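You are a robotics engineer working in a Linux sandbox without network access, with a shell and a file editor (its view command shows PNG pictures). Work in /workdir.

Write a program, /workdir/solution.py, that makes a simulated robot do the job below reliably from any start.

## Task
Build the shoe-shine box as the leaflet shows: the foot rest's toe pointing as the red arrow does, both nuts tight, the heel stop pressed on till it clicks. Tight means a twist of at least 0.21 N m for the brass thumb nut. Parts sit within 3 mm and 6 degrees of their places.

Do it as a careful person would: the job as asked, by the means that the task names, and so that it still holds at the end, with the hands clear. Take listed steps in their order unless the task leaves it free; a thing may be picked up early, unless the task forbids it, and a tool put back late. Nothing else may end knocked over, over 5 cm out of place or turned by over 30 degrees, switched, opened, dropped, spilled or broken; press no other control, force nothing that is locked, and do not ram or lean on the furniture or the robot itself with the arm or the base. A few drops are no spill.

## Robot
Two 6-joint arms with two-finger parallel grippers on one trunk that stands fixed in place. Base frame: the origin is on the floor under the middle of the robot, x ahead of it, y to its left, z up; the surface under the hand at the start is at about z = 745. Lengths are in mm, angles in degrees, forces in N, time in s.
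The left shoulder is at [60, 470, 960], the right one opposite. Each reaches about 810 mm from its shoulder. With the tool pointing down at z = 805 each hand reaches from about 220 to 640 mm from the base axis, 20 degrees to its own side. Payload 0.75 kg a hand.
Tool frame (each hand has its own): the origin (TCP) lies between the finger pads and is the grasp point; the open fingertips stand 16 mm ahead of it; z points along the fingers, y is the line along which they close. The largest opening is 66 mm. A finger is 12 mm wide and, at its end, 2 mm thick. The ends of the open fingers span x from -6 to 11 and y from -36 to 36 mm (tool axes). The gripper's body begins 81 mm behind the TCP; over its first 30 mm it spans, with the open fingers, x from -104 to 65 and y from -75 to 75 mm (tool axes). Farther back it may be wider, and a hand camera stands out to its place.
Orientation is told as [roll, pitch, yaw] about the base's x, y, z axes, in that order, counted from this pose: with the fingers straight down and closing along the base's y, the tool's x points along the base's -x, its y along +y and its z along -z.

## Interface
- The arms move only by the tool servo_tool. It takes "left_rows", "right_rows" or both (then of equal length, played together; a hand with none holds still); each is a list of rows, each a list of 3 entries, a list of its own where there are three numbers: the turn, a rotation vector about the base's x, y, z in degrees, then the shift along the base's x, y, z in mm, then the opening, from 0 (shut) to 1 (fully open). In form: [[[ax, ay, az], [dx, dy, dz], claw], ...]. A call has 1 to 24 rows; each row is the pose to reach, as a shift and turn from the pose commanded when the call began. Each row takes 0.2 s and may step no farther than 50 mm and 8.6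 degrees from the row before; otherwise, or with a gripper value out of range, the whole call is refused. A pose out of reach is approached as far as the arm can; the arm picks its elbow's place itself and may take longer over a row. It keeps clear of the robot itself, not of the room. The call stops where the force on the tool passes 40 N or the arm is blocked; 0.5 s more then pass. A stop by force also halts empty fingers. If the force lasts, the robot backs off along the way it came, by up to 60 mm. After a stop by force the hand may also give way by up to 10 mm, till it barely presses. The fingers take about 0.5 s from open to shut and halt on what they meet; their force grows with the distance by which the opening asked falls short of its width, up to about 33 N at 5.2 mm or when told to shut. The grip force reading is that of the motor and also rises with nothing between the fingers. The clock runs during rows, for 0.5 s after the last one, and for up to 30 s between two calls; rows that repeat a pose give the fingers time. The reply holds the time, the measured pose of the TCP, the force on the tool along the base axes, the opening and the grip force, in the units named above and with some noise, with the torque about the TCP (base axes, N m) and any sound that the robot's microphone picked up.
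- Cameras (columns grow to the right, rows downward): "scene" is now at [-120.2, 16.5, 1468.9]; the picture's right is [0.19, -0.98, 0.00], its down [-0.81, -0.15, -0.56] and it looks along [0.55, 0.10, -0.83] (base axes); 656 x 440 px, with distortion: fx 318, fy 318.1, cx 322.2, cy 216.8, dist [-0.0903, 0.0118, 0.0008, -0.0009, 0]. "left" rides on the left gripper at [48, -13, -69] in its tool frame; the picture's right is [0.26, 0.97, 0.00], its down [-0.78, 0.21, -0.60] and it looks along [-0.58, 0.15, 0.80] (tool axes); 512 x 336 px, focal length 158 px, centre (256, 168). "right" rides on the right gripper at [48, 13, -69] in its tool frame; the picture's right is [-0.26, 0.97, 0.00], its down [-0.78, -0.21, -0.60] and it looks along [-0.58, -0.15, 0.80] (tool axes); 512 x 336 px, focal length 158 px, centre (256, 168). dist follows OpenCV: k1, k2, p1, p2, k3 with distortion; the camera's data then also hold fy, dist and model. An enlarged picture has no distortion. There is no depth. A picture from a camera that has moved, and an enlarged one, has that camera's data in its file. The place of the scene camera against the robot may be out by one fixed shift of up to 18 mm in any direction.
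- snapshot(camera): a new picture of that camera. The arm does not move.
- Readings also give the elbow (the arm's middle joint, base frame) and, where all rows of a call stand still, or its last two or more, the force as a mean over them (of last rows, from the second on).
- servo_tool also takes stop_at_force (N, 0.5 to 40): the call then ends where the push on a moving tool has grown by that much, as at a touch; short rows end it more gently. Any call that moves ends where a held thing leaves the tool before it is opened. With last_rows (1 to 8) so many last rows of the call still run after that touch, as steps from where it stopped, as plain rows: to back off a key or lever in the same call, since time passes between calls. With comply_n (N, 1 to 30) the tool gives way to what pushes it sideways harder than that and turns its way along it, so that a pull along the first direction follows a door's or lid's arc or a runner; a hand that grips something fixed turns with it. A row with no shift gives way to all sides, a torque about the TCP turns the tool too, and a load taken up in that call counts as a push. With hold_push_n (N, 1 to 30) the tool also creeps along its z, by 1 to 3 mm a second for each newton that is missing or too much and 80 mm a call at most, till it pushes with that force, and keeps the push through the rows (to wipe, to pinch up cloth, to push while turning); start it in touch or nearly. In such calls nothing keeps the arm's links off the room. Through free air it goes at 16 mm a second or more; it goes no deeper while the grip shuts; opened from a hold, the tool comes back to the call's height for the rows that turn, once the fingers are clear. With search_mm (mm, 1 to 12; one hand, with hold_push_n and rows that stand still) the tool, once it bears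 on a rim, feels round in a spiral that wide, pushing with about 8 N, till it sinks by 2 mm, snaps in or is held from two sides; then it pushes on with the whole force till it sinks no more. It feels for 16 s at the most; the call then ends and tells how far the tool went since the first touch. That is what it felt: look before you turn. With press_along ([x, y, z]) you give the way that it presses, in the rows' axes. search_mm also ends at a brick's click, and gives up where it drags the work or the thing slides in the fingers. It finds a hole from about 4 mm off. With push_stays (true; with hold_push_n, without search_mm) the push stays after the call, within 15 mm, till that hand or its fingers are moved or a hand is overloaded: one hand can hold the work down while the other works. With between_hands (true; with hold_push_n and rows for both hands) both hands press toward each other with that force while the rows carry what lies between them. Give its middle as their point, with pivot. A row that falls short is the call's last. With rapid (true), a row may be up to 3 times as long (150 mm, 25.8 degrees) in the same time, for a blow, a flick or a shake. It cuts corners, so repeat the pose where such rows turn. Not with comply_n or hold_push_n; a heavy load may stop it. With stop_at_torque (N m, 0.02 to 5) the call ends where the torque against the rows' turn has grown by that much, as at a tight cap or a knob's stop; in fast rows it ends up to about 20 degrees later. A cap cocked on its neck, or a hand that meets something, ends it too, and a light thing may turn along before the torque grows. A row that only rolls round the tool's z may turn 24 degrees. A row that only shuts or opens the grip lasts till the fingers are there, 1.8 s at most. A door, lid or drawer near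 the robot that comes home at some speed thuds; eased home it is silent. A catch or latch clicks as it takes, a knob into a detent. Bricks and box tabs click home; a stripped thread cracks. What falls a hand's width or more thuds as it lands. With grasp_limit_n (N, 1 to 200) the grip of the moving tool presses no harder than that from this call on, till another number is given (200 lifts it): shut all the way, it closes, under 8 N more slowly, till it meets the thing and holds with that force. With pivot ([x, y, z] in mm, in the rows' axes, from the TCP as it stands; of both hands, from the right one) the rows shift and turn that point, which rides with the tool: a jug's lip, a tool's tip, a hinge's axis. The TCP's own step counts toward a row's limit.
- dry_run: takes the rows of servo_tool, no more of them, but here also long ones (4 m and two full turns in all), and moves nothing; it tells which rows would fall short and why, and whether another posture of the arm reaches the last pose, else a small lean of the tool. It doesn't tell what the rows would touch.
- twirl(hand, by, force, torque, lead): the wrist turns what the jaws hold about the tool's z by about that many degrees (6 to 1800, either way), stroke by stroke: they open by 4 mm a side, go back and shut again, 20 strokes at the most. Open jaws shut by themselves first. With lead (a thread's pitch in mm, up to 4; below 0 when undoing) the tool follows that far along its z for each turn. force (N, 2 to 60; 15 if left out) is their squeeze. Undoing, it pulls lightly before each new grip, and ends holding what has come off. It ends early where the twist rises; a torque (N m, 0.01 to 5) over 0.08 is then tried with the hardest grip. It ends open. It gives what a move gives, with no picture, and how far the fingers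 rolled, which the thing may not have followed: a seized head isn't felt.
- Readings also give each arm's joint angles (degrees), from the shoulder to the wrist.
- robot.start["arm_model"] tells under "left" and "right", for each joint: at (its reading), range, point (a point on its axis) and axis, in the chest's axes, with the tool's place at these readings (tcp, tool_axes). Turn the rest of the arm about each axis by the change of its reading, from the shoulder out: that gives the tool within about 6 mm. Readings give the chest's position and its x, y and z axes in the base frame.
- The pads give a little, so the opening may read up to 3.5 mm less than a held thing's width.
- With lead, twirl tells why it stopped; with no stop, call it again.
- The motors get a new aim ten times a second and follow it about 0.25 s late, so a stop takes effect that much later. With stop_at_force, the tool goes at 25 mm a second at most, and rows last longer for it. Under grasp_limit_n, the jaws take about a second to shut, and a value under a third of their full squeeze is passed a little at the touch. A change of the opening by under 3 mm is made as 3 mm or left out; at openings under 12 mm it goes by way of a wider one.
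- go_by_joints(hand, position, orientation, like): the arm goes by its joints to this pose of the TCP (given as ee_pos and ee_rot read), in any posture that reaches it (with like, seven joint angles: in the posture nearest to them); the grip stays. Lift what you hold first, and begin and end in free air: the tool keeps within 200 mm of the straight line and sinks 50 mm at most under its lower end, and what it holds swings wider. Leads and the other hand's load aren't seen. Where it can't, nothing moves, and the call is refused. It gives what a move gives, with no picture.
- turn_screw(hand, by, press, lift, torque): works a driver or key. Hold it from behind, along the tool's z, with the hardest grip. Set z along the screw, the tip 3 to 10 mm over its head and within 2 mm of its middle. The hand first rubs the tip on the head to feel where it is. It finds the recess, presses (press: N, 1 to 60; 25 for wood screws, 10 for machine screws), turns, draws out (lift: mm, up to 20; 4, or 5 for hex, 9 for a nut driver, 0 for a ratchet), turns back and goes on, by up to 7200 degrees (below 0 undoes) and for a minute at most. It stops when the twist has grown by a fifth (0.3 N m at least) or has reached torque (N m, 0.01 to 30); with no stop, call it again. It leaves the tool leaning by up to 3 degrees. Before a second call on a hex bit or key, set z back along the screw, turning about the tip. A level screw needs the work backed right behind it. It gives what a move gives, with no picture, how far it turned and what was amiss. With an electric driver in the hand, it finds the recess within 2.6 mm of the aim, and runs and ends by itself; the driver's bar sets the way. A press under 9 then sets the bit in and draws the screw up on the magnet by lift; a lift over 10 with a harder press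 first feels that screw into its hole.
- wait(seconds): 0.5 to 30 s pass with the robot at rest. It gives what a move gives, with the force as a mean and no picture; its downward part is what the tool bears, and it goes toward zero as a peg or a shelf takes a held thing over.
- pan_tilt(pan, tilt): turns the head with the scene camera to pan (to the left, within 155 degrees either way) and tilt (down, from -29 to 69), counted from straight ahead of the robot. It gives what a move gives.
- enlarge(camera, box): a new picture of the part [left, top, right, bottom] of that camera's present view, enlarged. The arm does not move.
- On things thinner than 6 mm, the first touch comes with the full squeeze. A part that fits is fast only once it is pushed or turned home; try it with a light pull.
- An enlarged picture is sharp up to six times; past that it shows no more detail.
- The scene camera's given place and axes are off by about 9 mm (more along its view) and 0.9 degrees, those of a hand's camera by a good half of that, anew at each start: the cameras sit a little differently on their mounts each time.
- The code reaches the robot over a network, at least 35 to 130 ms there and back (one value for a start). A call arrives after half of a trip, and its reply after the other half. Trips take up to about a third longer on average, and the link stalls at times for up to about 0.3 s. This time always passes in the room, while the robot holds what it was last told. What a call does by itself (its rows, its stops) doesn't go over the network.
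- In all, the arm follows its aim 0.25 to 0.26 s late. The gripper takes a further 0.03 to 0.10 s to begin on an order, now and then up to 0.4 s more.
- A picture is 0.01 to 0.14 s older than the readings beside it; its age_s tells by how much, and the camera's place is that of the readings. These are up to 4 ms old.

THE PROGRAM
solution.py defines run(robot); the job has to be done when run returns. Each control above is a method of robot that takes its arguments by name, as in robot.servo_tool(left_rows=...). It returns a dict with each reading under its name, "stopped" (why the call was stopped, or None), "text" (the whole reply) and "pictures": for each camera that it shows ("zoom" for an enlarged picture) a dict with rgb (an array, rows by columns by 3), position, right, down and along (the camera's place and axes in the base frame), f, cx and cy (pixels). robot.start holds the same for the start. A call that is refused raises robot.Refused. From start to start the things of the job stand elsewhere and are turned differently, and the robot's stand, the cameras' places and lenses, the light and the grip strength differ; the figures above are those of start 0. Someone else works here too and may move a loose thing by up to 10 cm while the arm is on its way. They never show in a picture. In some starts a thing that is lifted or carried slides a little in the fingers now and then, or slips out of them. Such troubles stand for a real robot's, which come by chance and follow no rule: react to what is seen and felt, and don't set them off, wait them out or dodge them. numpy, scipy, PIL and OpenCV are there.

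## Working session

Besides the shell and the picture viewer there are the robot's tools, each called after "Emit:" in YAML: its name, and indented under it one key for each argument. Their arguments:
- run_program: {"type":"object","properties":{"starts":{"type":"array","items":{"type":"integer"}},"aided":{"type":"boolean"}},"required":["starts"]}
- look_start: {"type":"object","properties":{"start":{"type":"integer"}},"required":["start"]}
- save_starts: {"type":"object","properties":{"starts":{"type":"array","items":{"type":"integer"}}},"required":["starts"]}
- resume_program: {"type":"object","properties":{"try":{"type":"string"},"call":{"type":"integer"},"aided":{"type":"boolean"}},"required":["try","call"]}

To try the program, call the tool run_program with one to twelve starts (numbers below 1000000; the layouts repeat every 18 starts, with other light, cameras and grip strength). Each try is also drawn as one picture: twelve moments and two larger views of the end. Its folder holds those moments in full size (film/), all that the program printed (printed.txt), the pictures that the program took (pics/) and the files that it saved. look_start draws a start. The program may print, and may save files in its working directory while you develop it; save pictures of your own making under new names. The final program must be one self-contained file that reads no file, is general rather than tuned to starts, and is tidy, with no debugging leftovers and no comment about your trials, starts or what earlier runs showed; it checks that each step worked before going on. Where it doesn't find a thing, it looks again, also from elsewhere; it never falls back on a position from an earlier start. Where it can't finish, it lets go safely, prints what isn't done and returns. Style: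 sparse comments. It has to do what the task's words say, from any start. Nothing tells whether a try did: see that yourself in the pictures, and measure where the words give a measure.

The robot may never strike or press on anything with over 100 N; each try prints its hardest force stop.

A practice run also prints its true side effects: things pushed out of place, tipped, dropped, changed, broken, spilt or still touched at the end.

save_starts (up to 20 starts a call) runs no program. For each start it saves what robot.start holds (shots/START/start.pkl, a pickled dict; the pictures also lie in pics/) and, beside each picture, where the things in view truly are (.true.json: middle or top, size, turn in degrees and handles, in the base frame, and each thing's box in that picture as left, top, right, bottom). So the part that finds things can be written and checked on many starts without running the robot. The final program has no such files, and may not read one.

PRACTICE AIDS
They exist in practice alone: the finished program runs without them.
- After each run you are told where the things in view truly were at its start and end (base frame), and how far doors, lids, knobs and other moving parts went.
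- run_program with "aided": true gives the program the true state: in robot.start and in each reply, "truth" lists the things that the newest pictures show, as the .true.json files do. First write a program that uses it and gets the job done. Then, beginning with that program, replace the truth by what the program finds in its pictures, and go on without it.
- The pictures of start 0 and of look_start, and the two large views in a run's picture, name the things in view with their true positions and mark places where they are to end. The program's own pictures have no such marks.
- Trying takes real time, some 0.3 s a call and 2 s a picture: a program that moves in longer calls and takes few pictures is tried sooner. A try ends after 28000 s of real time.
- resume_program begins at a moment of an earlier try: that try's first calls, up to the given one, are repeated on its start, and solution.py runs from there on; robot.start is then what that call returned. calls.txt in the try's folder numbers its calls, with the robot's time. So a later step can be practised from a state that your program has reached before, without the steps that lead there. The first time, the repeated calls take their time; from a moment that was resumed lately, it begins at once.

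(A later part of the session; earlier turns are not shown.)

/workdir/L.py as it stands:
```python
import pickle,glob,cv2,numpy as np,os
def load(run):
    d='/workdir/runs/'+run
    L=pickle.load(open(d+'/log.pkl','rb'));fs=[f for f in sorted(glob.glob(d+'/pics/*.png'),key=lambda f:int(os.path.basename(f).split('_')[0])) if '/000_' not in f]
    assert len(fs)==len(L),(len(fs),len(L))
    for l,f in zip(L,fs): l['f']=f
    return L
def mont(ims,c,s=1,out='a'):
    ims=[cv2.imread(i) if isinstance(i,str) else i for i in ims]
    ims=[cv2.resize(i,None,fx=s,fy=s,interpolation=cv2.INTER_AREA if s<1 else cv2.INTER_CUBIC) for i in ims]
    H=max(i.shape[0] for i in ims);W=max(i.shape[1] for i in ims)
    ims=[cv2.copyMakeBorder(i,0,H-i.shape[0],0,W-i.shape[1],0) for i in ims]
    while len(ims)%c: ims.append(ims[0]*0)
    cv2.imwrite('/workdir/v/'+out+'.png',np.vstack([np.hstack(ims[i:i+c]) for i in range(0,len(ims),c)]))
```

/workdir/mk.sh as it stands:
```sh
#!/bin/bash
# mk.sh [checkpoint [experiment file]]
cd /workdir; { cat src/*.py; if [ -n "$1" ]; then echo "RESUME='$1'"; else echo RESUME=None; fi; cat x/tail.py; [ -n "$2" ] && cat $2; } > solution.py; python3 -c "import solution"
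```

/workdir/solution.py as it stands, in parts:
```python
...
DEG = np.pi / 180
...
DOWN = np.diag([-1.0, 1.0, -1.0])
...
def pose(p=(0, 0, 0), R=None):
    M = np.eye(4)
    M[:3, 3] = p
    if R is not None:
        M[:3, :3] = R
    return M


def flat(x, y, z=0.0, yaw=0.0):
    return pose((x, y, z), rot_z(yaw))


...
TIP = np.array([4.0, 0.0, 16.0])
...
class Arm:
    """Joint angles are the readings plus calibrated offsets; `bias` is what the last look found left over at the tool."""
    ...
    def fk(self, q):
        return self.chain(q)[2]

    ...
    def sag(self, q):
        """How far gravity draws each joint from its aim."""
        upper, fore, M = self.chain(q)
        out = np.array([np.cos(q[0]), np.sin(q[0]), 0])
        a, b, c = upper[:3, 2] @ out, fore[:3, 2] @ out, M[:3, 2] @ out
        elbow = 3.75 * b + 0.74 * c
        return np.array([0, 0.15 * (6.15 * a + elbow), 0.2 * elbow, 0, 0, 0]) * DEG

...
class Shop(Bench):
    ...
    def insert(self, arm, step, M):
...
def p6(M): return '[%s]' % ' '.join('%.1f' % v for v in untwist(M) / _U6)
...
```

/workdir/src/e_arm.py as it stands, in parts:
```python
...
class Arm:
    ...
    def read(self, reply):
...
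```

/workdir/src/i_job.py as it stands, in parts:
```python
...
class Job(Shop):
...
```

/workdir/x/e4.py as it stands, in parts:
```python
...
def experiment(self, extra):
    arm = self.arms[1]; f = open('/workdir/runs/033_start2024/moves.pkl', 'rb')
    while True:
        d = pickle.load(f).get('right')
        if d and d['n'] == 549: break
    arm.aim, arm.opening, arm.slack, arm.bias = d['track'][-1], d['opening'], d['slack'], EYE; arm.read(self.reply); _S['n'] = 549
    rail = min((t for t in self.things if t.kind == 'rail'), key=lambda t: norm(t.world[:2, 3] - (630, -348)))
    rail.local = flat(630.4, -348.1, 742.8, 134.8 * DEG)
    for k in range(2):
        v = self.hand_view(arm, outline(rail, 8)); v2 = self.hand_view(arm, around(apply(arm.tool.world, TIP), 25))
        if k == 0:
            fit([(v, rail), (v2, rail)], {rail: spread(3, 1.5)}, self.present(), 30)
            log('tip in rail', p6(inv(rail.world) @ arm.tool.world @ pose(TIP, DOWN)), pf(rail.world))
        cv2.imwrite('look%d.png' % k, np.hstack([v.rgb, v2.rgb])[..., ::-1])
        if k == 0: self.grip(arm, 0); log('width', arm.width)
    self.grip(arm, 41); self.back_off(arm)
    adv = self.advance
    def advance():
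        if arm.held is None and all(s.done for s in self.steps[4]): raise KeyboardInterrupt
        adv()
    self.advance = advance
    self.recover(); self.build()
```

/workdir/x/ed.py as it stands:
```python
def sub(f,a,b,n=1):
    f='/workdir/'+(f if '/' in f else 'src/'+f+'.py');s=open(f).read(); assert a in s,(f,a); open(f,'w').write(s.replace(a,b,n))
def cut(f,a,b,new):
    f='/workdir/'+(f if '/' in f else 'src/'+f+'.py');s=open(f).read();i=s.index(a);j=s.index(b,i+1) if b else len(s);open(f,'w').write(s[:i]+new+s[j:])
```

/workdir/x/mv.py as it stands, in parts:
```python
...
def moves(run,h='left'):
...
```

```bash
cd /workdir; grep -E "tip in|width|fit#[12] " runs/034_start2024/log.txt | cut -c1-200; python3 -c "
import L,glob
L.mont(['runs/034_start2024/look0.png','runs/034_start2024/look1.png'],1,1.2)"
python3 - <<'EOF'
s=open('/workdir/x/e4.py').read()
s=s.replace("    adv = self.advance\n    def advance():\n","    adv = Job.advance\n    def advance(self):\n").replace("        adv()\n    self.advance = advance","        adv(self)\n    Job.advance = advance")
open('/workdir/x/e4.py','w').write(s)
EOF
./mk.sh runs/033_start2024/ck/541.pkl x/e4.py
```

```text
 551  fit#1 rail:0.23/388 | rail[-9.0 -3.6 0.6 -0.6 -1.2 -1.0]
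 551  tip in rail [9.7 0.7 5.8 -0.9 1.4 -88.9] (639.3 -352.0 743.4 y133.8 t1.4)
 552  width 13.7
 566    fit#2 floo:0.63/179 divi:0.37/167 side:0.66/283 side:0.67/246 end :0.37/194 rail:0.73/263 post:0.52/86 post:0.72/153 post:0.50/110 post:0.58/170 | floo[0.7 -0.8 0.6 -0.1 0.0 -0.3]
```

View /workdir/v/a.png

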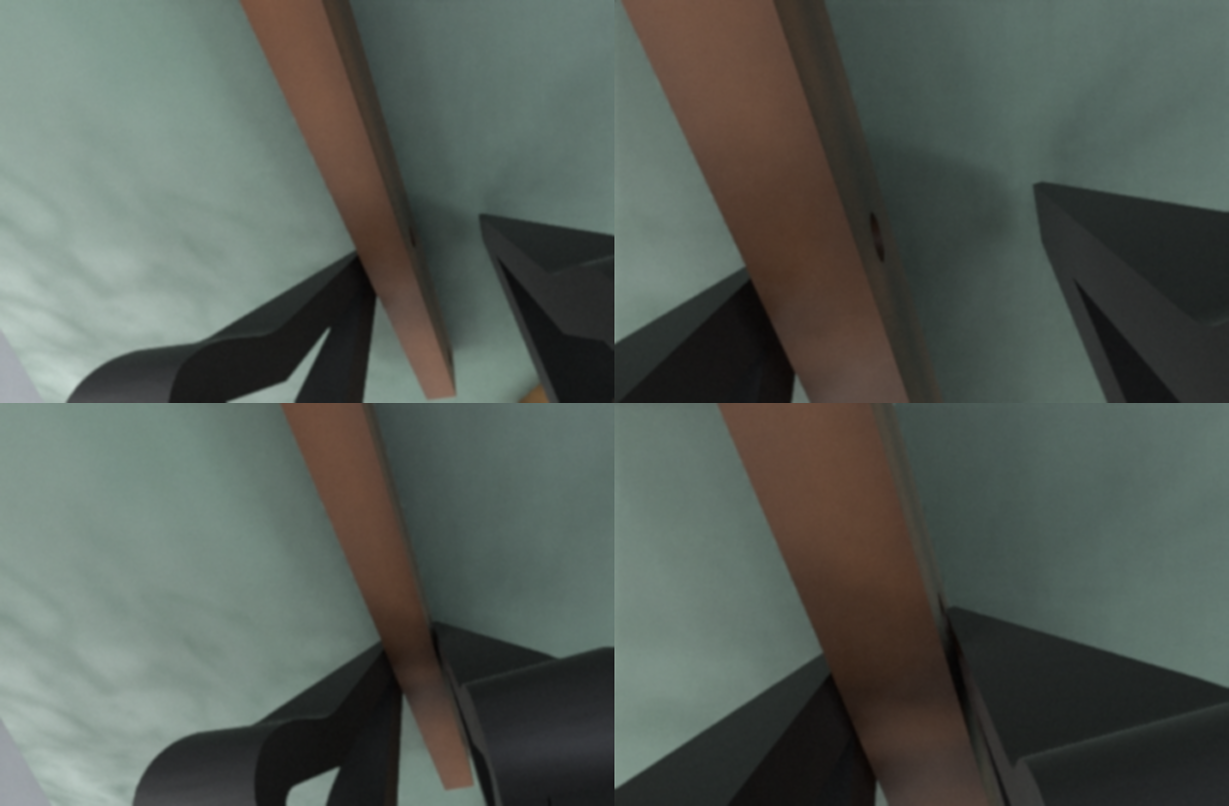

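```bash
cd /tmp; cat > /tmp/t3.py <<'EOF'
import sys;sys.path.insert(0,'/workdir')
import solution as S
from solution import *
print=S._print
f=open('/workdir/runs/033_start2024/moves.pkl','rb');arm=Arm('right');R=inv(flat(630.4,-348.1,742.8,134.8*DEG))
while True:
    d=pickle.load(f).get('right')
    if d and 542<=d['n']<=549:
        print(d['n'],'open',d['opening'],'from',S.p6(R@arm.fk(d['r0']+d['off'])@pose(TIP,DOWN)),'to',S.p6(R@arm.fk(d['r1']+d['off'])@pose(TIP,DOWN)),d['F'])
        for t in d['track']:
            q=t+d['off']+arm.sag(t);print('     ',S.p6(R@arm.fk(q)@pose(TIP,DOWN)),q/DEG)
    if d and d['n']>549:break
EOF
python3 /tmp/t3.py
```

```text
542 open 41.0 from [3.8 -16.5 46.4 0.6 0.1 -89.3] to [2.4 -15.4 53.4 0.1 -0.1 -89.7] [-0.5 -0.8 -1.7]
      [-0.8 -17.1 63.7 -0.9 -0.2 -90.2] [ 13.08  66.11  24.8    0.02  88.23 -31.49]
544 open 41.0 from [2.4 -15.4 53.4 0.1 -0.1 -89.7] to [-1.6 5.8 16.7 0.9 0.6 -90.2] [-7.3 -0.9  1.4]
      [-2.7 -1.1 57.9 -0.7 0.1 -89.7] [ 12.18  60.06  37.93  -0.21  81.4  -32.9 ]
      [-0.1 3.1 26.2 1.1 0.5 -89.8] [ 12.18  62.75  38.75  -0.21  79.53 -32.8 ]
      [0.1 3.3 12.2 1.1 0.5 -89.9] [ 12.18  63.88  39.23  -0.21  77.93 -32.71]
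      [0.1 3.3 12.2 1.1 0.5 -89.9] [ 12.18  63.88  39.23  -0.21  77.93 -32.71]
      [0.1 3.3 12.2 1.1 0.5 -89.9] [ 12.18  63.88  39.23  -0.21  77.93 -32.71]
545 open 41.0 from [-1.6 5.8 16.7 0.9 0.6 -90.2] to [1.9 -2.4 21.3 0.0 -0.1 -89.8] [-7.1 -1.9  0.3]
      [1.2 2.7 13.0 1.0 0.5 -89.7] [ 12.32  63.72  39.4   -0.22  77.89 -32.69]
      [4.6 -2.9 16.2 0.6 -0.0 -89.7] [ 12.75  63.88  38.43   0.16  78.24 -32.33]
546 open 41.0 from [1.9 -2.4 21.3 0.0 -0.1 -89.8] to [0.6 -1.4 21.4 -0.0 0.4 -89.7] [-2.8 -1.  -1.4]
      [3.5 -0.8 16.7 0.8 0.1 -89.8] [ 12.57  63.6   38.9    0.09  78.2  -32.41]
      [-1.3 -1.6 25.8 -0.4 0.1 -90.1] [ 12.32  62.59  39.12  -0.21  77.96 -32.33]
547 open 41.0 from [0.6 -1.4 21.4 -0.0 0.4 -89.7] to [1.0 -2.7 6.4 -0.1 0.1 -89.8] [-1.1  0.   1.6]
      [1.6 0.7 13.1 0.8 0.5 -89.8] [ 12.46  64.01  38.77  -0.26  78.04 -32.47]
      [2.0 0.8 8.1 0.9 0.3 -89.9] [ 12.42  64.39  38.98  -0.07  77.49 -32.43]
      [2.4 1.0 2.4 1.0 0.1 -90.1] [ 12.37  64.85  39.18   0.13  76.87 -32.38]
      [2.3 1.6 -3.3 1.1 0.1 -90.2] [ 12.32  65.33  39.34   0.16  76.28 -32.33]
548 open 41.0 from [1.0 -2.7 6.4 -0.1 0.1 -89.8] to [0.3 -3.4 6.3 -0.4 -0.0 -89.8] [ 9.3  2.6 -1.9]
      [0.5 -2.7 6.1 -0.1 -0.1 -89.9] [ 12.44  64.66  38.83   0.03  76.41 -32.41]
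      [-2.3 -3.2 13.6 -0.9 0.0 -90.1] [ 12.32  63.67  39.35  -0.21  76.19 -32.33]
549 open 41.0 from [0.3 -3.4 6.3 -0.4 -0.0 -89.8] to [0.5 -3.0 6.5 -0.5 -0.0 -89.9] [ 9.   1.9 -2.2]
      [-1.8 -5.4 15.3 -1.2 -0.2 -89.9] [ 12.42  63.69  38.99  -0.05  76.22 -32.44]
      [-1.8 -2.3 13.6 -0.6 0.1 -90.1] [ 12.32  63.67  39.34  -0.21  76.47 -32.33]
```

```bash
cd /workdir; ls; wc -l src/*.py; cat x/e4.py; cat mk.sh
```

```text
L.py
log.txt
m.py
mk.sh
pics
runs
shots
solution.py
src
start0
t1.py
t10.py
t11.py
t12.py
t13.py
t14.py
t15.py
t16.py
t17.py
t18.py
t19.py
t2.py
t20.py
t21.py
t22.py
t23.py
t24.py
t25.py
t26.py
t27.py
t28.py
t29.py
t3.py
t30.py
t31.py
t32.py
t33.py
t34.py
t35.py
t36.py
t37.py
t38.py
t39.py
t4.py
t40.py
t41.py
t42.py
t43.py
t44.py
t45.py
t46.py
t47.py
t5.py
t6.py
t7.py
t8.py
t9.py
v
x
   200 src/a_geom.py
    76 src/b_parts.py
   216 src/c_vision.py
   264 src/d_find.py
   347 src/e_arm.py
   318 src/f_plan.py
   261 src/g_sight.py
   491 src/h_work.py
   179 src/i_job.py
  2352 total
MOST_SETBACKS = 4
def experiment(self, extra):
    arm = self.arms[1]; f = open('/workdir/runs/033_start2024/moves.pkl', 'rb')
    while True:
        d = pickle.load(f).get('right')
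        if d and d['n'] == 549: break
    arm.aim, arm.opening, arm.slack, arm.bias = d['track'][-1], d['opening'], d['slack'], EYE; arm.read(self.reply); _S['n'] = 549
    rail = min((t for t in self.things if t.kind == 'rail'), key=lambda t: norm(t.world[:2, 3] - (630, -348)))
    rail.local = flat(630.4, -348.1, 742.8, 134.8 * DEG)
    for k in range(2):
        v = self.hand_view(arm, outline(rail, 8)); v2 = self.hand_view(arm, around(apply(arm.tool.world, TIP), 25))
        if k == 0:
            fit([(v, rail), (v2, rail)], {rail: spread(3, 1.5)}, self.present(), 30)
            log('tip in rail', p6(inv(rail.world) @ arm.tool.world @ pose(TIP, DOWN)), pf(rail.world))
        cv2.imwrite('look%d.png' % k, np.hstack([v.rgb, v2.rgb])[..., ::-1])
        if k == 0: self.grip(arm, 0); log('width', arm.width)
    self.grip(arm, 41); self.back_off(arm)
    adv = Job.advance
    def advance(self):
        if arm.held is None and all(s.done for s in self.steps[4]): raise KeyboardInterrupt
        adv(self)
    Job.advance = advance
    self.recover(); self.build()
#!/bin/bash
# mk.sh [checkpoint [experiment file]]
cd /workdir; { cat src/*.py; if [ -n "$1" ]; then echo "RESUME='$1'"; else echo RESUME=None; fi; cat x/tail.py; [ -n "$2" ] && cat $2; } > solution.py; python3 -c "import solution"
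```

```bash
cd /workdir; cat src/h_work.py
```

```text
# ---------------------------------------------------------------- handling

STROKE, TIGHT = 140 * DEG, 0.3
IN_HAND = spread((1.5, 0.5, 1.5), (1, 2, 1))
TOE = np.array([45.0, 0.0, 168.0])


def about(M, sigmas):
    """Covariance, in a thing's axes, of a doubt that is given in the axes of a pose on it."""
    R = M[:3, :3]
    J = np.block([[R, np.cross(np.eye(3), M[:3, 3]) @ R], [np.zeros((3, 3)), R]])
    return J @ np.diag(sigmas ** 2) @ J.T


def in_hand(thing, scale=1):
    return {thing: about(inv(thing.local) @ pose(PAD), IN_HAND * scale)}


def askew(end, a, b):
    """The pose that moves the points `end` and `-end` by a and b."""
    return pose((a + b) / 2, rotmat(np.cross(end, a - b) / (2 * end @ end + 1e-9)))


def beside(thing, misses):
    """Whether a part is too far aside to be in its mates; a wall's hidden ends tell little along its length."""
    return norm(misses[..., int(thing.kind in WALLS):2], axis=-1).max() > 6.5


def all_rolls(q):
    return [np.r_[q[:5], k * np.pi / 3] for k in range(6)]


class Shop(Bench):

    def __init__(self, robot):
        super().__init__(robot)
        self.steps = leaflet_steps()

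    def look_pose(self, arm, G, thing=None):
        """A pose over a grasp from which the camera sees past the fingers, and all of a small thing."""
        obstacles, aim, points = self.obstacles(arm), apply(G, PAD), apply(G, PAD)[None]
        if thing and thing.model.radius < 65:
            aim, points = apply(thing.world, thing.model.centre), outline(thing)
        farther = 30 * (self.looks[thing] // 2 % 3)
        for back, more in sorted(itertools.product((0, 30, 65), (0, 20, 45, 80)), key=sum):
            for ease in (0, 0.25, 0.5):
                R = rotmat(ease * unit(np.cross(G[:3, 2], -UP)) * acos(-G[2, 2])) @ G[:3, :3]
                M = pose(aim - R @ (24, 0, 62 + back + farther) + more * UP, R)
                q = arm.ik(M, True)
                if q is not None:
                    p = apply(inv(arm.fk(q) @ arm.mount), points)
                    if (HAND_FOCUS * abs(p[:, :2]) < p[:, 2:] * HAND_SIZE / 2).all() and arm.clearance(q, arm.opening, obstacles, None, 13) > 12:
                        return M
        return raised(G, 110)

    def approach(self, arm, thing, grasp):
        """Brings the open fingers over the thing; False if a close look shows that it lies otherwise."""
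        arm.opening, self.surveyed = grasp.opening, False
        self.travel(arm, self.look_pose(arm, thing.world @ grasp.pose, thing))
        return self.inspect(arm, thing)

    def reach_down(self, arm, G):
        above = [arm.ik(backed(G, d) @ inv(arm.bias), True) for d in (45, 30, 16)]
        way = above[0] is not None and (arm.route(above[0], self.obstacles(arm)) or arm.sweep(arm.q, above[0], 20))
        self.follow(arm, way and way + above[1:])
        self.settle(arm, backed(G, 16), within=2.5)
        self.straight(arm, G, 6)
        self.settle(arm, G, within=2)

    def back_off(self, *arms):
        paths = {arm: [arm.q] for arm in arms}
        for arm, distance in itertools.product(arms, (1, 8, 18, 30, 45)):
            q = arm.ik(backed(arm.fk(arm.q), distance), True)
            paths[arm].append(paths[arm][-1] if q is None else q)
        self.send({arm: arm.aims(path[1:]) for arm, path in paths.items()})

    def pick(self, arm, thing, grasp):
        self.reach_down(arm, thing.world @ grasp.pose)
        self.grip(arm, 0)
        if not grasp.width - 5 - 5 * (not grasp.fine) * (grasp.width > 28) < arm.width < grasp.width + 4:
            self.grip(arm, grasp.opening)
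            self.back_off(arm)
            raise Setback("the fingers missed the %s" % thing.kind)
        self.relax(arm)
        self.hold(arm, thing, grasp)
        self.lift(arm)
        self.check_hold(arm)

    def lift(self, arm):
        """Draws the held thing straight up until it is free."""
        height = max(free_height(arm.held, self.present()) + 10, 20)
        if height > 45:
            self.shake(arm, [raised(arm.tool.world, h) for h in np.r_[1:height:3, [height] * 5]], 0.5)
        else:
            self.follow(arm, [arm.ik(raised(arm.fk(arm.q), h), True) for h in np.r_[1, 4:height:6, height]], False)

    def hold(self, arm, thing, grasp):
        """The fingers square and centre what they take."""
        arm.held, arm.held_width, arm.grasp, arm.origin, arm.tries = thing, arm.width, grasp, (thing.parent, thing.local), 0
        thing.attach(arm.tool)
        self.looks[thing] = 0
        if grasp.fine:
            miss = untwist(pose(-PAD) @ thing.local @ grasp.pose @ pose(PAD)) * [1, 0, 1, 0, 1, 0]
            thing.local = pose(PAD) @ twist(miss) @ pose(-PAD) @ inv(grasp.pose)

    def check_hold(self, arm, views=()):
        """Refits the held part, which may have slid or turned in the fingers."""
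        thing = arm.held
        if not arm.gripping:
            raise Setback("the %s slipped out" % thing.kind)
        views, before = views or [self.hand_view(arm, outline(thing, 8))], thing.local
        trials = [(0.25, before)]
        for scale, reach in ((1, 12), (3, 36), (6, 60)):
            doubt = in_hand(thing, np.array([scale, 1] * 3) if arm.grasp.fine else scale)
            share = pooled(fit([(view, thing) for view in views], doubt, self.present(), reach)[0])
            trials.append((share - 0.015 * scale, thing.local))
            thing.local = before
            if share > 0.55:
                break
        thing.local = max(trials, key=lambda t: t[0])[1]

    def let_go(self, arm, parent=None):
        self.relax(arm)
        arm.held.attach(parent)
        arm.held = arm.target = None
        self.grip(arm, arm.held_width + arm.grasp.opening - arm.grasp.width)
        self.back_off(arm)

    def put(self, arm, M):
        """Sets the held thing down at this pose; a wall is eased into its slot."""
        thing = arm.held
        self.travel(arm, raised(M, 20 if thing.kind in WALLS else 14) @ inv(thing.local))
        self.check_hold(arm)
        if thing.kind in WALLS:
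            self.sight(arm, [self.hand_view(arm, around(M[:3, 3], 90))], [self.rack], {}, 14)
            self.shake(arm, [raised(M, h) @ inv(thing.local) for h in np.r_[20:-3:-1, [-3] * 5]], 1.5)
        else:
            self.straight(arm, raised(M, 5) @ inv(thing.local), 6)
            self.straight(arm, raised(M, -5) @ inv(thing.local), 2.5, False)
        self.let_go(arm)
        thing.local = rest_on(thing.kind, levelled(thing.world[:3, :3]), *apply(thing.world, thing.model.centre)[:2])

    def lower_and_open(self, arm):
        with suppress(Setback):
            self.play({arm: [[[0, 0, 0], [0, 0, -12 * k], 0] for k in range(1, 25)]}, stop_at_force=22)
        self.let_go(arm)

    def rake(self, thing, stroke):
        arm = stroke.arm
        if self.approach(arm, thing, stroke.grasp):
            before = thing.world
            self.reach_down(arm, before @ stroke.grasp.pose)
            self.straight(arm, before @ stroke.target, 6, False)
            self.back_off(arm)
            self.lost.append(thing)
            self.resurvey()
            if norm(thing.world[:3, 3] - before[:3, 3]) < 8:
                raise Setback("the %s doesn't follow the fingers" % thing.kind)

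    def trace_slip(self, arm):
        """A part that slipped out is in its place if it was over it, where it lay if it was barely lifted, and else lost."""
        thing, target, (parent, local) = arm.held, arm.target, arm.origin
        self.let_go(arm)
        if target:
            step, M = target
            thing.parent, thing.local = self.floor, raised(M, step.proud)
            self.verify(arm, thing, step, thing.local)
        elif norm(thing.world[:3, 3] - Frame(local, parent).world[:3, 3]) < 60:
            thing.parent, thing.local = parent, local
        else:
            self.lost.append(thing)

    def recover(self):
        """Frees the hands after a setback and finds out anew where things are."""
        for arm in self.arms:
            if arm.held:
                self.grip(arm, 0)
                if not arm.gripping:
                    self.trace_slip(arm)
                elif free_height(arm.held, self.present()) > 4:
                    self.lift(arm)
            arm.target = None
        self.resurvey()

    def stand_by(self, arm, *busy):
        """Sets the idle hand where its camera sees the box from the side, clear of the other arm's `busy` postures."""
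        centre, things = apply(self.floor.world, (0, 0, 110)), self.present() + [s for q in busy for s in self.other(arm).solids(q)]
        for distance, pitch, swing in ((470, 62, -14), (420, 58, -14), (360, 52, -14), (300, 45, -25), (300, 45, -50), (280, 40, 0)):
            M = self.overlook(arm, centre, distance, pitch, swing * arm.side, 0, 2)
            q = arm.ik(M)
            if q is not None and arm.strain(q) < 4 and arm.clearance(q, 66, things, None, 56) > 55:
                if abs(q - arm.q).max() > 4 * DEG:
                    self.travel(arm, M)
                    self.relax(arm)
                return
        self.park(arm)

    def work_views(self, arm, thing, M):
        """Pictures from all three cameras of where a part meets its mates."""
        model, things = thing.model, self.present()
        zone = np.vstack([apply(M, box(*zip(model.low - 22, np.minimum(model.high, (999, 999, 40)) + 12), 0)[0]), around(M[:3, 3], 60, -30)])
        views = [self.hand_view(arm, np.vstack([zone, outline(thing, 5)])), self.hand_view(self.other(arm), zone),
                 self.scene_view(self.scene_picture(zone), Frame(self.head.world))]
        still = [t for t in family(self.floor, things) if t is not thing]
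        for view, frame in ((views[1], self.other(arm).tool), (views[2], views[2].frame)):
            fit([(view, t) for t in still], {frame: spread(2, 0.25)}, things, 24, (5,))
        return views

    def align(self, arm, goal, views=()):
        """Looks at the held part and the box together; returns how high the part's higher end is above its goal."""
        thing = arm.held
        views = views or self.work_views(arm, thing, self.floor.world @ goal)
        if self.sight_box(arm, views, in_hand(thing))[thing] < 0.3 or not arm.gripping:
            self.check_hold(arm, views)
            if self.sight_box(arm, views, in_hand(thing))[thing] < 0.18:
                raise Setback("the %s is not seen in the fingers" % thing.kind)
        return self.height(thing, goal)

    def misses(self, thing, goal, points):
        return apply(inv(self.floor.world @ goal) @ thing.world, points) - points

    def height(self, thing, goal):
        return self.misses(thing, goal, thing.model.body * [1, 1, 0])[:, 2].max()

    def holding_at(self, arm, M):
        """The tool pose that holds the part at a pose in the floor's frame."""
        return self.floor.world @ M @ inv(arm.held.local)

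    def thread_in(self, arm, M, gate):
        """Lowers the held part past a gate, one end after the other, trying round the place where it is seen."""
        goal, trim, pushes = raised(M, gate.height), np.zeros(3), 0
        for attempt in range(15):
            ends = self.misses(arm.held, goal, np.array([gate.end, -gate.end]))
            astray = beside(arm.held, ends)
            if ends[:, 2].max() < -2.2 and not astray:
                return
            if attempt == 14 or attempt and self.height(arm.held, goal) > 11:
                raise Setback("the %s doesn't go in" % arm.held.kind)
            k = ends[:, 2].argmin()
            low, high, end = ends[k], ends[1 - k], gate.end * (1 - 2 * k)
            along, lead = unit(end), min(0.11 * norm(end), 8) * (gate.give > 0)
            if attempt and not astray:
                trim = np.clip(0.55 * trim - 0.45 * (high - aimed) * [1, 1, 0], -4, 4)
            aimed = trim + rot_z(2.4 * attempt)[:, 0] * min(0.5 * attempt ** 0.5, 1.6)
            sideways, push = aimed - along * (aimed @ along), along * gate.give * min(1 + 0.4 * pushes, 2.2)
            keys = [(6, *(p * [1, 1, 0] + 8 * UP for p in (low, high))), (7, 7 * UP, 7 * UP)] if astray else []
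            if low[2] < -1.8 and norm(end) > 50 and not astray:
                pushes += 1
                keys += [(5, push - 4.5 * UP, push + sideways + 4 * UP), (14, push - 6 * UP, push + sideways - 6 * UP)]
            elif lead:
                back = sideways - along * gate.give
                keys += [(4, back + 4 * UP, back + (4 + lead) * UP), (11, back - 4 * UP, back + (lead - 4) * UP),
                         (3, push - 4.5 * UP, push + sideways + 2 * UP), (10, push - 6 * UP, push + sideways - 6 * UP)]
            else:
                keys += [(6, aimed + 4 * UP, aimed + 4 * UP), (15, aimed - 6 * UP, aimed - 6 * UP)]
            way = [np.array([low, high])]
            for rows, *key in keys + [(5, *keys[-1][1:])]:
                way += list(np.linspace(way[-1], key, rows + 1)[1:])
            self.shake(arm, [self.holding_at(arm, goal @ askew(end, *pair)) for pair in way[1:]], 1 + 0.06 * attempt)
            self.align(arm, goal)

    def move_heel(self, arm, M, start, end):
        """Moves the held heel stop; returns its miss on the foot rest as that lies then, and how far the toe is lifted."""
        heel, rest = arm.held, self.steps[-2][0].part
        self.shake(arm, [self.holding_at(arm, M @ pose(p)) for p in [*np.linspace(start, end, 10)] + [end] * 7], 0.7)
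        views, seated = self.work_views(arm, heel, self.floor.world @ M), rest.local
        self.align(arm, M, views)
        fit([(view, rest) for view in views], {rest: about(pose((-56, 0, 0)), spread((0.8, 0.6, 0.2), (0.4, 4, 1.5)))}, self.present(), 40)
        self.sight_box(arm, views, {**in_hand(heel), rest: spread(0.5, 0.7)}, reach=10, least=0)
        tipped, rest.local = rest.local @ inv(seated), seated
        return self.misses(heel, tipped @ M, np.zeros(3)), (apply(tipped, TOE) - TOE)[2]

    def ease_on(self, arm, M):
        """Sets the heel stop on its pins with next to no force, for the foot rest lies loose and tips easily."""
        at, trim, drift, tries, looks = self.misses(arm.held, M, np.zeros(3)), np.zeros(3), np.zeros(3), 0, 0
        while tries < 7:
            aside = rot_z(2.4 * tries)[:, 0] * min(0.5 * tries ** 0.5, 1.6)
            start, at, looks = at, aside + trim + 12 * UP, looks + 1
            miss, toe = self.move_heel(arm, M, start, at)
            if toe > 4 and miss[2] > 10:
                step = self.steps[-2][0]
                step.part, step.done = None, False
                raise Setback("the foot rest is off its pillar")
            error = miss - aside - 12 * UP
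            trim = np.clip(trim - 0.7 * error, -5, 5)
            if norm(error) < 1.3 or looks == 3:
                tries, looks = tries + 1, 0
                for height in (6, 3):
                    start, at = at, aside + trim + drift + height * UP
                    miss, toe = self.move_heel(arm, M, start, at)
                    if miss[2] > 7.8 or toe > 4:
                        drift = np.clip(drift - 0.6 * (miss - aside - 9 * UP), -3, 3)
                        break
                else:
                    return
        raise Setback("the heel stop doesn't go on")

    def seat(self, arm, M):
        self.straight(arm, self.holding_at(arm, raised(M, -3)), 4, False)
        height = self.align(arm, M)
        for deeper in (3, 5, 6):
            if height < 1.8:
                break
            heights = np.r_[np.linspace(max(height - 4, -3), -deeper, 10), [-deeper] * 6]
            self.shake(arm, [self.holding_at(arm, raised(M, h)) for h in heights])
            before, height = height, self.align(arm, M)
            if height > before - 0.3:
                break

    def insert(self, arm, step, M):
        thing, floor, top = arm.held, self.floor, step.gates[0].height
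        hover = self.holding_at(arm, step.aside @ raised(M, top + HOVER))
        q = arm.ik(hover, True)
        if q is None:
            raise Setback("the %s arm doesn't reach" % arm.name)
        if thing.kind == "nut":
            M = M @ flat(0, 0, 0, STROKE + q[5])
            hover = self.holding_at(arm, raised(M, top + HOVER))
        self.stand_by(self.other(arm), *(all_rolls(q) if thing.kind == "nut" else [q]))
        self.travel(arm, hover)
        self.check_hold(arm)
        arm.target = step, M
        self.align(arm, raised(M, top))
        self.clicked = False
        for gate in step.gates:
            if self.height(thing, M) > gate.height + 16:
                self.straight(arm, self.holding_at(arm, raised(M, gate.height + 6)), 4, False)
                self.align(arm, raised(M, gate.height))
            if thing.kind == "heel stop":
                self.ease_on(arm, M)
            else:
                self.thread_in(arm, M, gate)
        if thing.kind == "nut":
            turns = [M @ flat(0, 0, 3.5, -a) for a in np.linspace(0, 2 * STROKE, 39)]
            self.follow(arm, [arm.ik(self.holding_at(arm, turn) @ inv(arm.bias), True) for turn in turns], False)
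        elif not step.proud:
            self.seat(arm, M)
        if beside(thing, self.misses(thing, M, thing.model.centre)):
            raise Setback("the %s is beside its place" % thing.kind)
        self.let_go(arm, floor)
        self.verify(arm, thing, step, raised(M, step.proud))

    def centre_on(self, arm, step, above=0.0):
        """Looks at a nut on its rod and sets the open fingers round it; returns how high it stands."""
        nut, floor, M = step.part, self.floor, step.poses[0]
        nut.local = raised(M, nut.local[2, 3] - M[2, 3])
        views = self.work_views(arm, nut, floor.world @ M)
        if self.sight_box(arm, views, {nut: spread((0.2, 0.2, 2), 0.3)})[nut] < 0.2:
            step.part = None
            raise Setback("the nut is not on its rod")
        self.settle(arm, pose(apply(floor.world @ M, (0, 0, 20.5 + above)), levelled(arm.tool.world[:3, :3])), within=1.2)
        return nut.local[2, 3] - M[2, 3]

    def twist_home(self, arm, goal):
        """Turns on in small steps; tells whether the twist reading got up to the goal."""
        twists = [0, 0]
        while len(twists) < 16 and arm.width > 27 and np.mean(twists[-3:]) < goal:
            self.roll(arm, 5 * DEG, stop_at_torque=0.6)
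            twists.append(arm.twist)
        return np.mean(twists[-3:]) >= goal

    def tighten(self, step):
        """Runs a started nut down, stroke by stroke, and twists it tight."""
        point = apply(self.floor.world @ step.poses[0], (0, 0, 47))
        arm = self.arms[int(point[1] < 30)]
        q = arm.ik(pose(point, slanted(arm, point, 0, 0, -STROKE / DEG)), True)
        if q is None:
            raise Setback("the %s arm doesn't reach the nut" % arm.name)
        self.stand_by(self.other(arm), *all_rolls(q))
        arm.opening = 39
        self.travel(arm, arm.fk(q))
        start = height = self.centre_on(arm, step, 26)
        self.centre_on(arm, step)
        friction, met, goal = [0.05], False, TIGHT
        for stroke in range(1, 19):
            self.grip(arm, 0)
            if arm.width < 26:
                met = True
            elif met and height < 1.8:
                step.done, goal = self.twist_home(arm, goal + np.mean(friction)), max(goal - 0.02, 0.23)
            else:
                self.roll(arm, 2 * STROKE, 12 * DEG, stop_at_torque=0.12)
                met = bool(self.reply["stopped"]) or arm.twist > 0.12 + np.mean(friction) or height < 0.6
            self.relax(arm)
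            self.grip(arm, 39)
            if step.done or stroke > 4 and height > start - 0.7 > 5:
                break
            self.roll(arm, -STROKE - arm.q[5])
            friction.append(-arm.twist)
            if met or stroke % 2 == 0:
                height = self.centre_on(arm, step)
        self.back_off(arm)
        if not step.done:
            step.part = step.part if height < 5.5 else None
            raise Setback("a nut doesn't get tight")
        step.part.local = step.poses[0]

    def reach_to_touch(self, arm, point, slant, opening, alone):
        """Brings the fingertips down on a point of the box; returns the posture."""
        arm.opening = opening
        self.travel(arm, raised(touch(arm, apply(self.floor.world, point), *slant), 35), alone)
        self.watch_floor(arm, point[0] / 70)
        G = touch(arm, apply(self.floor.world, point), *slant)
        self.straight(arm, raised(G, 9))
        self.settle(arm, raised(G, 9))
        self.straight(arm, G, 3, False)
        return arm.q

    def press_heel(self, step):
        """One hand holds the foot rest down while the other presses the heel stop until it clicks."""
        heel, points = step.part, np.array([(45, 0, 181), (-77, 0, 199)])
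        places = apply(self.floor.world, points)
        holder, presser = arms = self.arms[::1 if places[0, 1] > places[1, 1] else -1]
        hold, press = press_slants(arms, places)
        self.lean(holder, self.reach_to_touch(holder, points[0], hold, 18, True), np.linspace(1, 8, 5))
        try:
            q, force = self.reach_to_touch(presser, points[1], press, 0, False), 0
            while not self.clicked and force < 45 and presser.force[2] < 32:
                self.lean(presser, q, force + np.arange(1, 4))
                force += 3
            self.lean(presser, q, np.linspace(force, 0, 6))
            self.back_off(presser)
        finally:
            self.relax(holder)
            self.back_off(holder)
        if not self.clicked:
            step.part = None
            self.stand_by(self.arms[0], self.arms[1].q)
            self.verify(self.arms[1], heel, step, raised(heel.local, step.poses[0][2, 3] + step.proud - heel.local[2, 3]))
            raise Setback("the heel stop doesn't click")
        heel.local, step.done = raised(heel.local, -step.proud), True

    def verify(self, arm, thing, step, M):
        """Ticks the step off if the part is seen in its place, or fits the pictures as well there as anywhere."""
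        views = self.work_views(arm, thing, self.floor.world @ M)
        for again in range(1 + (thing.kind == "post")):
            if again:
                turn_post(thing, self.present(), views)
            share = self.sight_box(arm, views, {thing: spread(2.5, 2.5)}, least=0)[thing]
        found, miss = thing.local, inv(M) @ thing.local
        turn = acos(miss[2, 2]) if thing.kind in ROUND else norm(rotvec(miss[:3, :3]))
        close = norm(apply(miss, thing.model.centre) - thing.model.centre) < 2.7 and turn < 5.5 * DEG
        supports = []
        for thing.local in (found, M):
            edges, _ = fit([(view, thing) for view in views], {thing: spread(0.15, 0.15)}, self.present())
            supports.append(sum(e.support() for e in edges))
        if share > 0.25 and (close or supports[1] > 0.95 * supports[0] and turn < 45 * DEG):
            step.part, step.done, thing.local = thing, not step.proud, M
        else:
            thing.local = found if share > 0.25 else M

    def carry(self, poses, holds):
        """Both hands lift the floor by its rods and take it through the poses."""
        floor, holds = self.floor, dict(zip(self.arms, holds))
        for arm, hold in holds.items():
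            arm.opening = 26
            self.travel(arm, self.look_pose(arm, rod_grasp(arm, floor.world, *hold)), arm is self.arms[0])
            self.watch_floor(arm, hold[0])
            self.reach_down(arm, rod_grasp(arm, floor.world, *hold))
        poses = [floor.world] + poses[1:]
        way = [raised(poses[0], h) for h in (1, 5, 10, 15)]
        for A, B in zip(poses, poses[1:]):
            n = int(shift_between(A, B, floor.model) / 14) + 1
            way += [raised(blend(A, B, (k + 1) / n), 15) for k in range(n)]
        paths = {arm: [arm.ik(rod_grasp(arm, M, *hold) @ inv(arm.bias), True) for M in way] for arm, hold in holds.items()}
        try:
            for arm in self.arms:
                arm.opening = 0
            self.send({arm: [arm.aim] * 3 for arm in self.arms})
            if not all(1.5 < arm.width < 9 and all(q is not None for q in paths[arm]) for arm in self.arms):
                raise Setback("the hands can't carry the box")
            for part in (slice(4), slice(4, None)):
                self.send({arm: arm.aims(path[part]) for arm, path in paths.items()})
        finally:
            k = np.argmin(sum(norm(np.array([arm.q + 9 if q is None else q for q in path]) - arm.q, axis=1) for arm, path in paths.items()))
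            floor.local = raised(way[k], TABLE_Z - way[k][2, 3])
            heights = np.linspace(way[k][2, 3] - TABLE_Z, -1, 6)
            self.send({arm: arm.aims([arm.ik(rod_grasp(arm, raised(floor.world, h), *hold) @ inv(arm.bias), True) for h in heights])
                       for arm, hold in holds.items()})
            for arm in self.arms:
                arm.opening = 26
            self.send({arm: [arm.aim_for(arm.q, 0)] * 3 for arm in self.arms})
            self.back_off(*self.arms)
        for arm, hold in holds.items():
            self.watch_floor(arm, hold[0], (5, 2), 25)

    def watch_floor(self, arm, end, *leeways):
        """Refits the box from a look at one end of it."""
        self.sight_box(arm, [self.hand_view(arm, around(apply(self.floor.world, (70 * end, 0, 21)), 105, 110))], {}, *leeways)
```

```bash
cd /workdir; cat src/i_job.py
```

```text
# ---------------------------------------------------------------- the job

SITES = {side: flat(302, 110 * side, TABLE_Z, np.pi / 2) for side in SIGNS}


class Job(Shop):

    def __init__(self, robot):
        super().__init__(robot)
        self.site, self.site_pose, self.setbacks = None, EYE, 0

    def undone(self):
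        return [step.kind for group in self.steps for step in group if not step.done]

    def open_steps(self, kind=None):
        """What is left of the leaflet's first unfinished step, or of the step for this kind."""
        groups = ([step for step in group if not step.done and kind in (None, step.kind)] for group in self.steps)
        return next((group for group in groups if group), [])

    def staging(self, thing, moves, keep_off=()):
        steps = self.open_steps(thing.kind)
        site = SITES[steps[0].side] @ HALF_TURNS[int(yaw_of(self.floor.world) < 0)]
        floor = self.floor.world if self.site == steps[0].side else site
        keep_off = list(keep_off) + [M for side, M in SITES.items() if side < (self.site or 2)]
        return staged_move(self.arms, moves, thing, floor, steps, self.present(), self.table, keep_off)

    def shift(self, thing, move):
        """Makes a planned move: to a place in the box or to a spot on the table."""
        if move.arm.held or self.approach(move.arm, thing, move.grasp):
            if not move.arm.held:
                self.pick(move.arm, thing, move.grasp)
            if isinstance(move.target, tuple):
                self.insert(move.arm, *move.target)
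            else:
                self.put(move.arm, move.target)

    def clear_away(self, things, keep_off):
        """Takes the first of the things that can be moved off these poses of the floor; tells whether there is one."""
        for thing in things:
            move = self.staging(thing, picks(self.arms, thing, self.present()), keep_off)
            if move:
                self.shift(thing, move)
                return True
        return False

    def make_room(self, parts):
        """Clears away the nearest loose neighbour of parts that can't be taken."""
        room = [flat(*part.world[:2, 3], TABLE_Z, yaw) for part in parts for yaw in (0, np.pi / 2)]
        crowd = [t for t in self.present() if t.kind in KIT and t.parent is None and any(gap(self.floor.model, M, t.model, t.world) < 0 for M in room)]
        return self.clear_away(sorted(crowd, key=lambda t: min(gap(t.model, t.world, p.model, p.world, 150) for p in parts)), room)

    def rake_one(self, parts):
        """Pushes the first of the parts for which there is a stroke; tells whether there is one."""
        for thing in parts:
            stroke = rake_move(self.arms, thing, self.present())
            if stroke:
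                self.rake(thing, stroke)
                return True
        return False

    def bring_floor(self, worker):
        """Carries the box to where the worker reaches it well, after clearing its way."""
        if stretch(worker, self.floor.world) > 550:
            legs, in_way = floor_move(self.arms, worker, self.floor, self.present()) or ([], [])
            if not legs and self.setbacks < 2:
                raise Setback("the box can't be brought within reach")
            if self.clear_away(in_way, [M for poses, _ in legs for M in poses[::2]]):
                return
            if not self.surveyed:
                return self.resurvey()
            for poses, holds in legs:
                self.carry(poses, holds)
            if in_way:
                self.resurvey()
        self.site, self.site_pose = worker.side, self.floor.world

    def place_one(self, steps):
        """Fits the handiest part, or first brings it to a better place."""
        things, floor, fitted = self.present(), self.floor.world, [step.part for group in self.steps for step in group]
        parts = [t for t in things if t.kind == steps[0].kind and t not in fitted]
        if not parts:
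            raise Setback("no %s is to be found" % steps[0].kind)
        parts = [t for t in parts if t.parent is self.floor] or parts
        if self.rake_one([t for t in parts if on_edge(t)]):
            return
        options = {t: picks(self.arms, t, things) for t in parts}
        direct = [(m, t) for t in parts for m in [direct_move(options[t], t, floor, steps, things)] if m]
        move, thing = min(direct, key=lambda o: o[0].cost, default=(None, None))
        if steps[0].kind not in WALLS and (move is None or move.cost > 1.5):
            for t in [thing] if move else sorted(parts, key=lambda t: options[t][0].cost if options[t] else np.inf):
                staged = self.staging(t, options[t])
                if staged and (move is None or staged.cost + 0.3 < move.cost):
                    return self.shift(t, staged)
        if move:
            return self.shift(thing, move)
        if self.setbacks and self.make_room(parts) or self.rake_one(parts):
            return
        if self.setbacks % 2:
            self.lose(parts[0])
        raise Setback("no %s can be taken" % steps[0].kind)

    def as_held(self, arm):
        return [Move(0, arm, arm.grasp._replace(pose=inv(arm.held.local), cost=0), None)]

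    def go_on_with(self, arm):
        """Plans anew for a part that is still in the hand."""
        thing, steps, move = arm.held, self.open_steps(), None
        if thing.kind == steps[0].kind and self.site == steps[0].side:
            move = direct_move(self.as_held(arm), thing, self.floor.world, steps, self.present() if thing.kind not in WALLS else [])
        arm.tries += 1
        if move and arm.tries < 3:
            self.shift(thing, move)
        else:
            self.set_aside(arm)

    def set_aside(self, arm):
        """Sets the held part on a free spot, or back where it was taken."""
        thing, (parent, local) = arm.held, arm.origin
        move = thing.kind not in WALLS and self.staging(thing, self.as_held(arm))
        if move:
            self.put(arm, move.target)
        elif parent is not self.floor:
            self.put(arm, Frame(local, parent).world)
            thing.parent, thing.local = parent, local
        else:
            raise Setback("there is no place for the %s" % thing.kind)

    def advance(self):
        if not self.ready:
            return self.prepare()
        steps = self.open_steps()
        if shift_between(self.site_pose, self.floor.world, self.floor.model) > 25:
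            self.site = None
        for arm in self.arms:
            if arm.held:
                return self.go_on_with(arm)
        if self.site != steps[0].side:
            return self.bring_floor(self.arms[steps[0].side < 0])
        for step in steps:
            if step.part:
                return self.tighten(step) if step.kind == "nut" else self.press_heel(step)
        self.place_one(steps)

    def build(self):
        trouble = False
        for _ in range(160):
            left = len(self.undone())
            if not left or self.setbacks > 8:
                break
            try:
                if trouble and self.ready:
                    self.recover()
                else:
                    self.advance()
                trouble = False
            except Exception as setback:
                print("Setback:", setback)
                self.setbacks, trouble = self.setbacks + 1, True
            if len(self.undone()) < left:
                self.setbacks = 0

    def finish(self):
        for action, arm in itertools.product((self.set_aside, self.lower_and_open), self.arms):
            with suppress(Setback):
                if arm.held:
                    action(arm)
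        for arm in self.arms:
            with suppress(Setback):
                self.park(arm)
        left = Counter(self.undone())
        print("Not done: " + ", ".join("%s (%d)" % item for item in left.items()) if left else "The box is built.")


def run(robot):
    job = Job(robot)
    job.build()
    job.finish()
```

Emit:
resume_program:
  try: "033_start2024"
  call: 549

```text
start 2024: the program ran to its end; ended at 1057 s after 91 calls; force stops 0; side effects: none; picture: runs/035_start2024/film.png
truly, at the start (base frame, mm): shine box floor middle [474.0, 61.0, 817.0], turned 155.0 degrees; grooved corner post middle [394.0, 430.0, 800.0], turned 159.0 degrees; grooved corner post middle [799.0, 473.0, 800.0], turned -156.0 degrees; grooved corner post middle [683.0, 144.0, 800.0], turned -59.0 degrees; grooved corner post middle [577.0, 249.0, 800.0], turned 103.0 degrees; notched side wall middle [513.0, 416.0, 778.0], turned -92.0 degrees; tall end wall middle [607.0, 413.0, 792.0], turned -92.0 degrees; notched side wall middle [560.0, 414.0, 778.0], turned -92.0 degrees; tall end wall middle [654.0, 411.0, 792.0], turned -92.0 degrees; eared divider middle [466.0, 418.0, 778.0], turned -92.0 degrees; cross rail middle [714.0, -310.0, 752.0], turned -101.0 degrees; turned pillar middle [495.0, -450.0, 767.0], turned -175.0 degrees; cross rail middle [712.0, -403.0, 752.0], turned 97.0 degrees; turned pillar middle [368.0, -192.0, 767.0], turned -163.0 degrees; long bridge bar middle [620.0, -120.0, 757.0], turned 0.0 degrees; sole-shaped foot rest middle [685.0, -209.0, 756.0], turned 11.0 degrees
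truly, at the end (base frame, mm): shine box floor middle [293.0, -111.0, 817.0], turned 89.0 degrees; grooved corner post middle [225.0, -223.0, 807.0], turned 179.0 degrees; grooved corner post middle [357.0, -224.0, 807.0], turned -92.0 degrees; grooved corner post middle [360.0, 0.0, 807.0], turned 0.0 degrees; grooved corner post middle [228.0, 1.0, 807.0], turned 89.0 degrees; notched side wall middle [219.0, -111.0, 793.0], turned -91.0 degrees; tall end wall middle [294.0, 7.0, 807.0], turned -1.0 degrees; notched side wall middle [367.0, -113.0, 793.0], turned -91.0 degrees; tall end wall middle [291.0, -231.0, 807.0], turned -1.0 degrees; eared divider middle [293.0, -113.0, 794.0], turned -1.0 degrees; cross rail middle [294.0, 1.0, 858.0], turned 89.0 degrees; turned pillar middle [495.0, -450.0, 767.0], turned -175.0 degrees; cross rail middle [292.0, -223.0, 858.0], turned 89.0 degrees; turned pillar middle [463.0, -277.0, 767.0], turned -162.0 degrees; long bridge bar middle [620.0, -120.0, 757.0], turned 0.0 degrees; sole-shaped foot rest middle [685.0, -209.0, 756.0], turned 11.0 degrees
[ WARN:0@2.588] global loadsave.cpp:1063 imwrite_ Unsupported depth image for selected encoder is fallbacked to CV_8U.
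EXC KeyboardInterrupt()
placed 11 of 18
```

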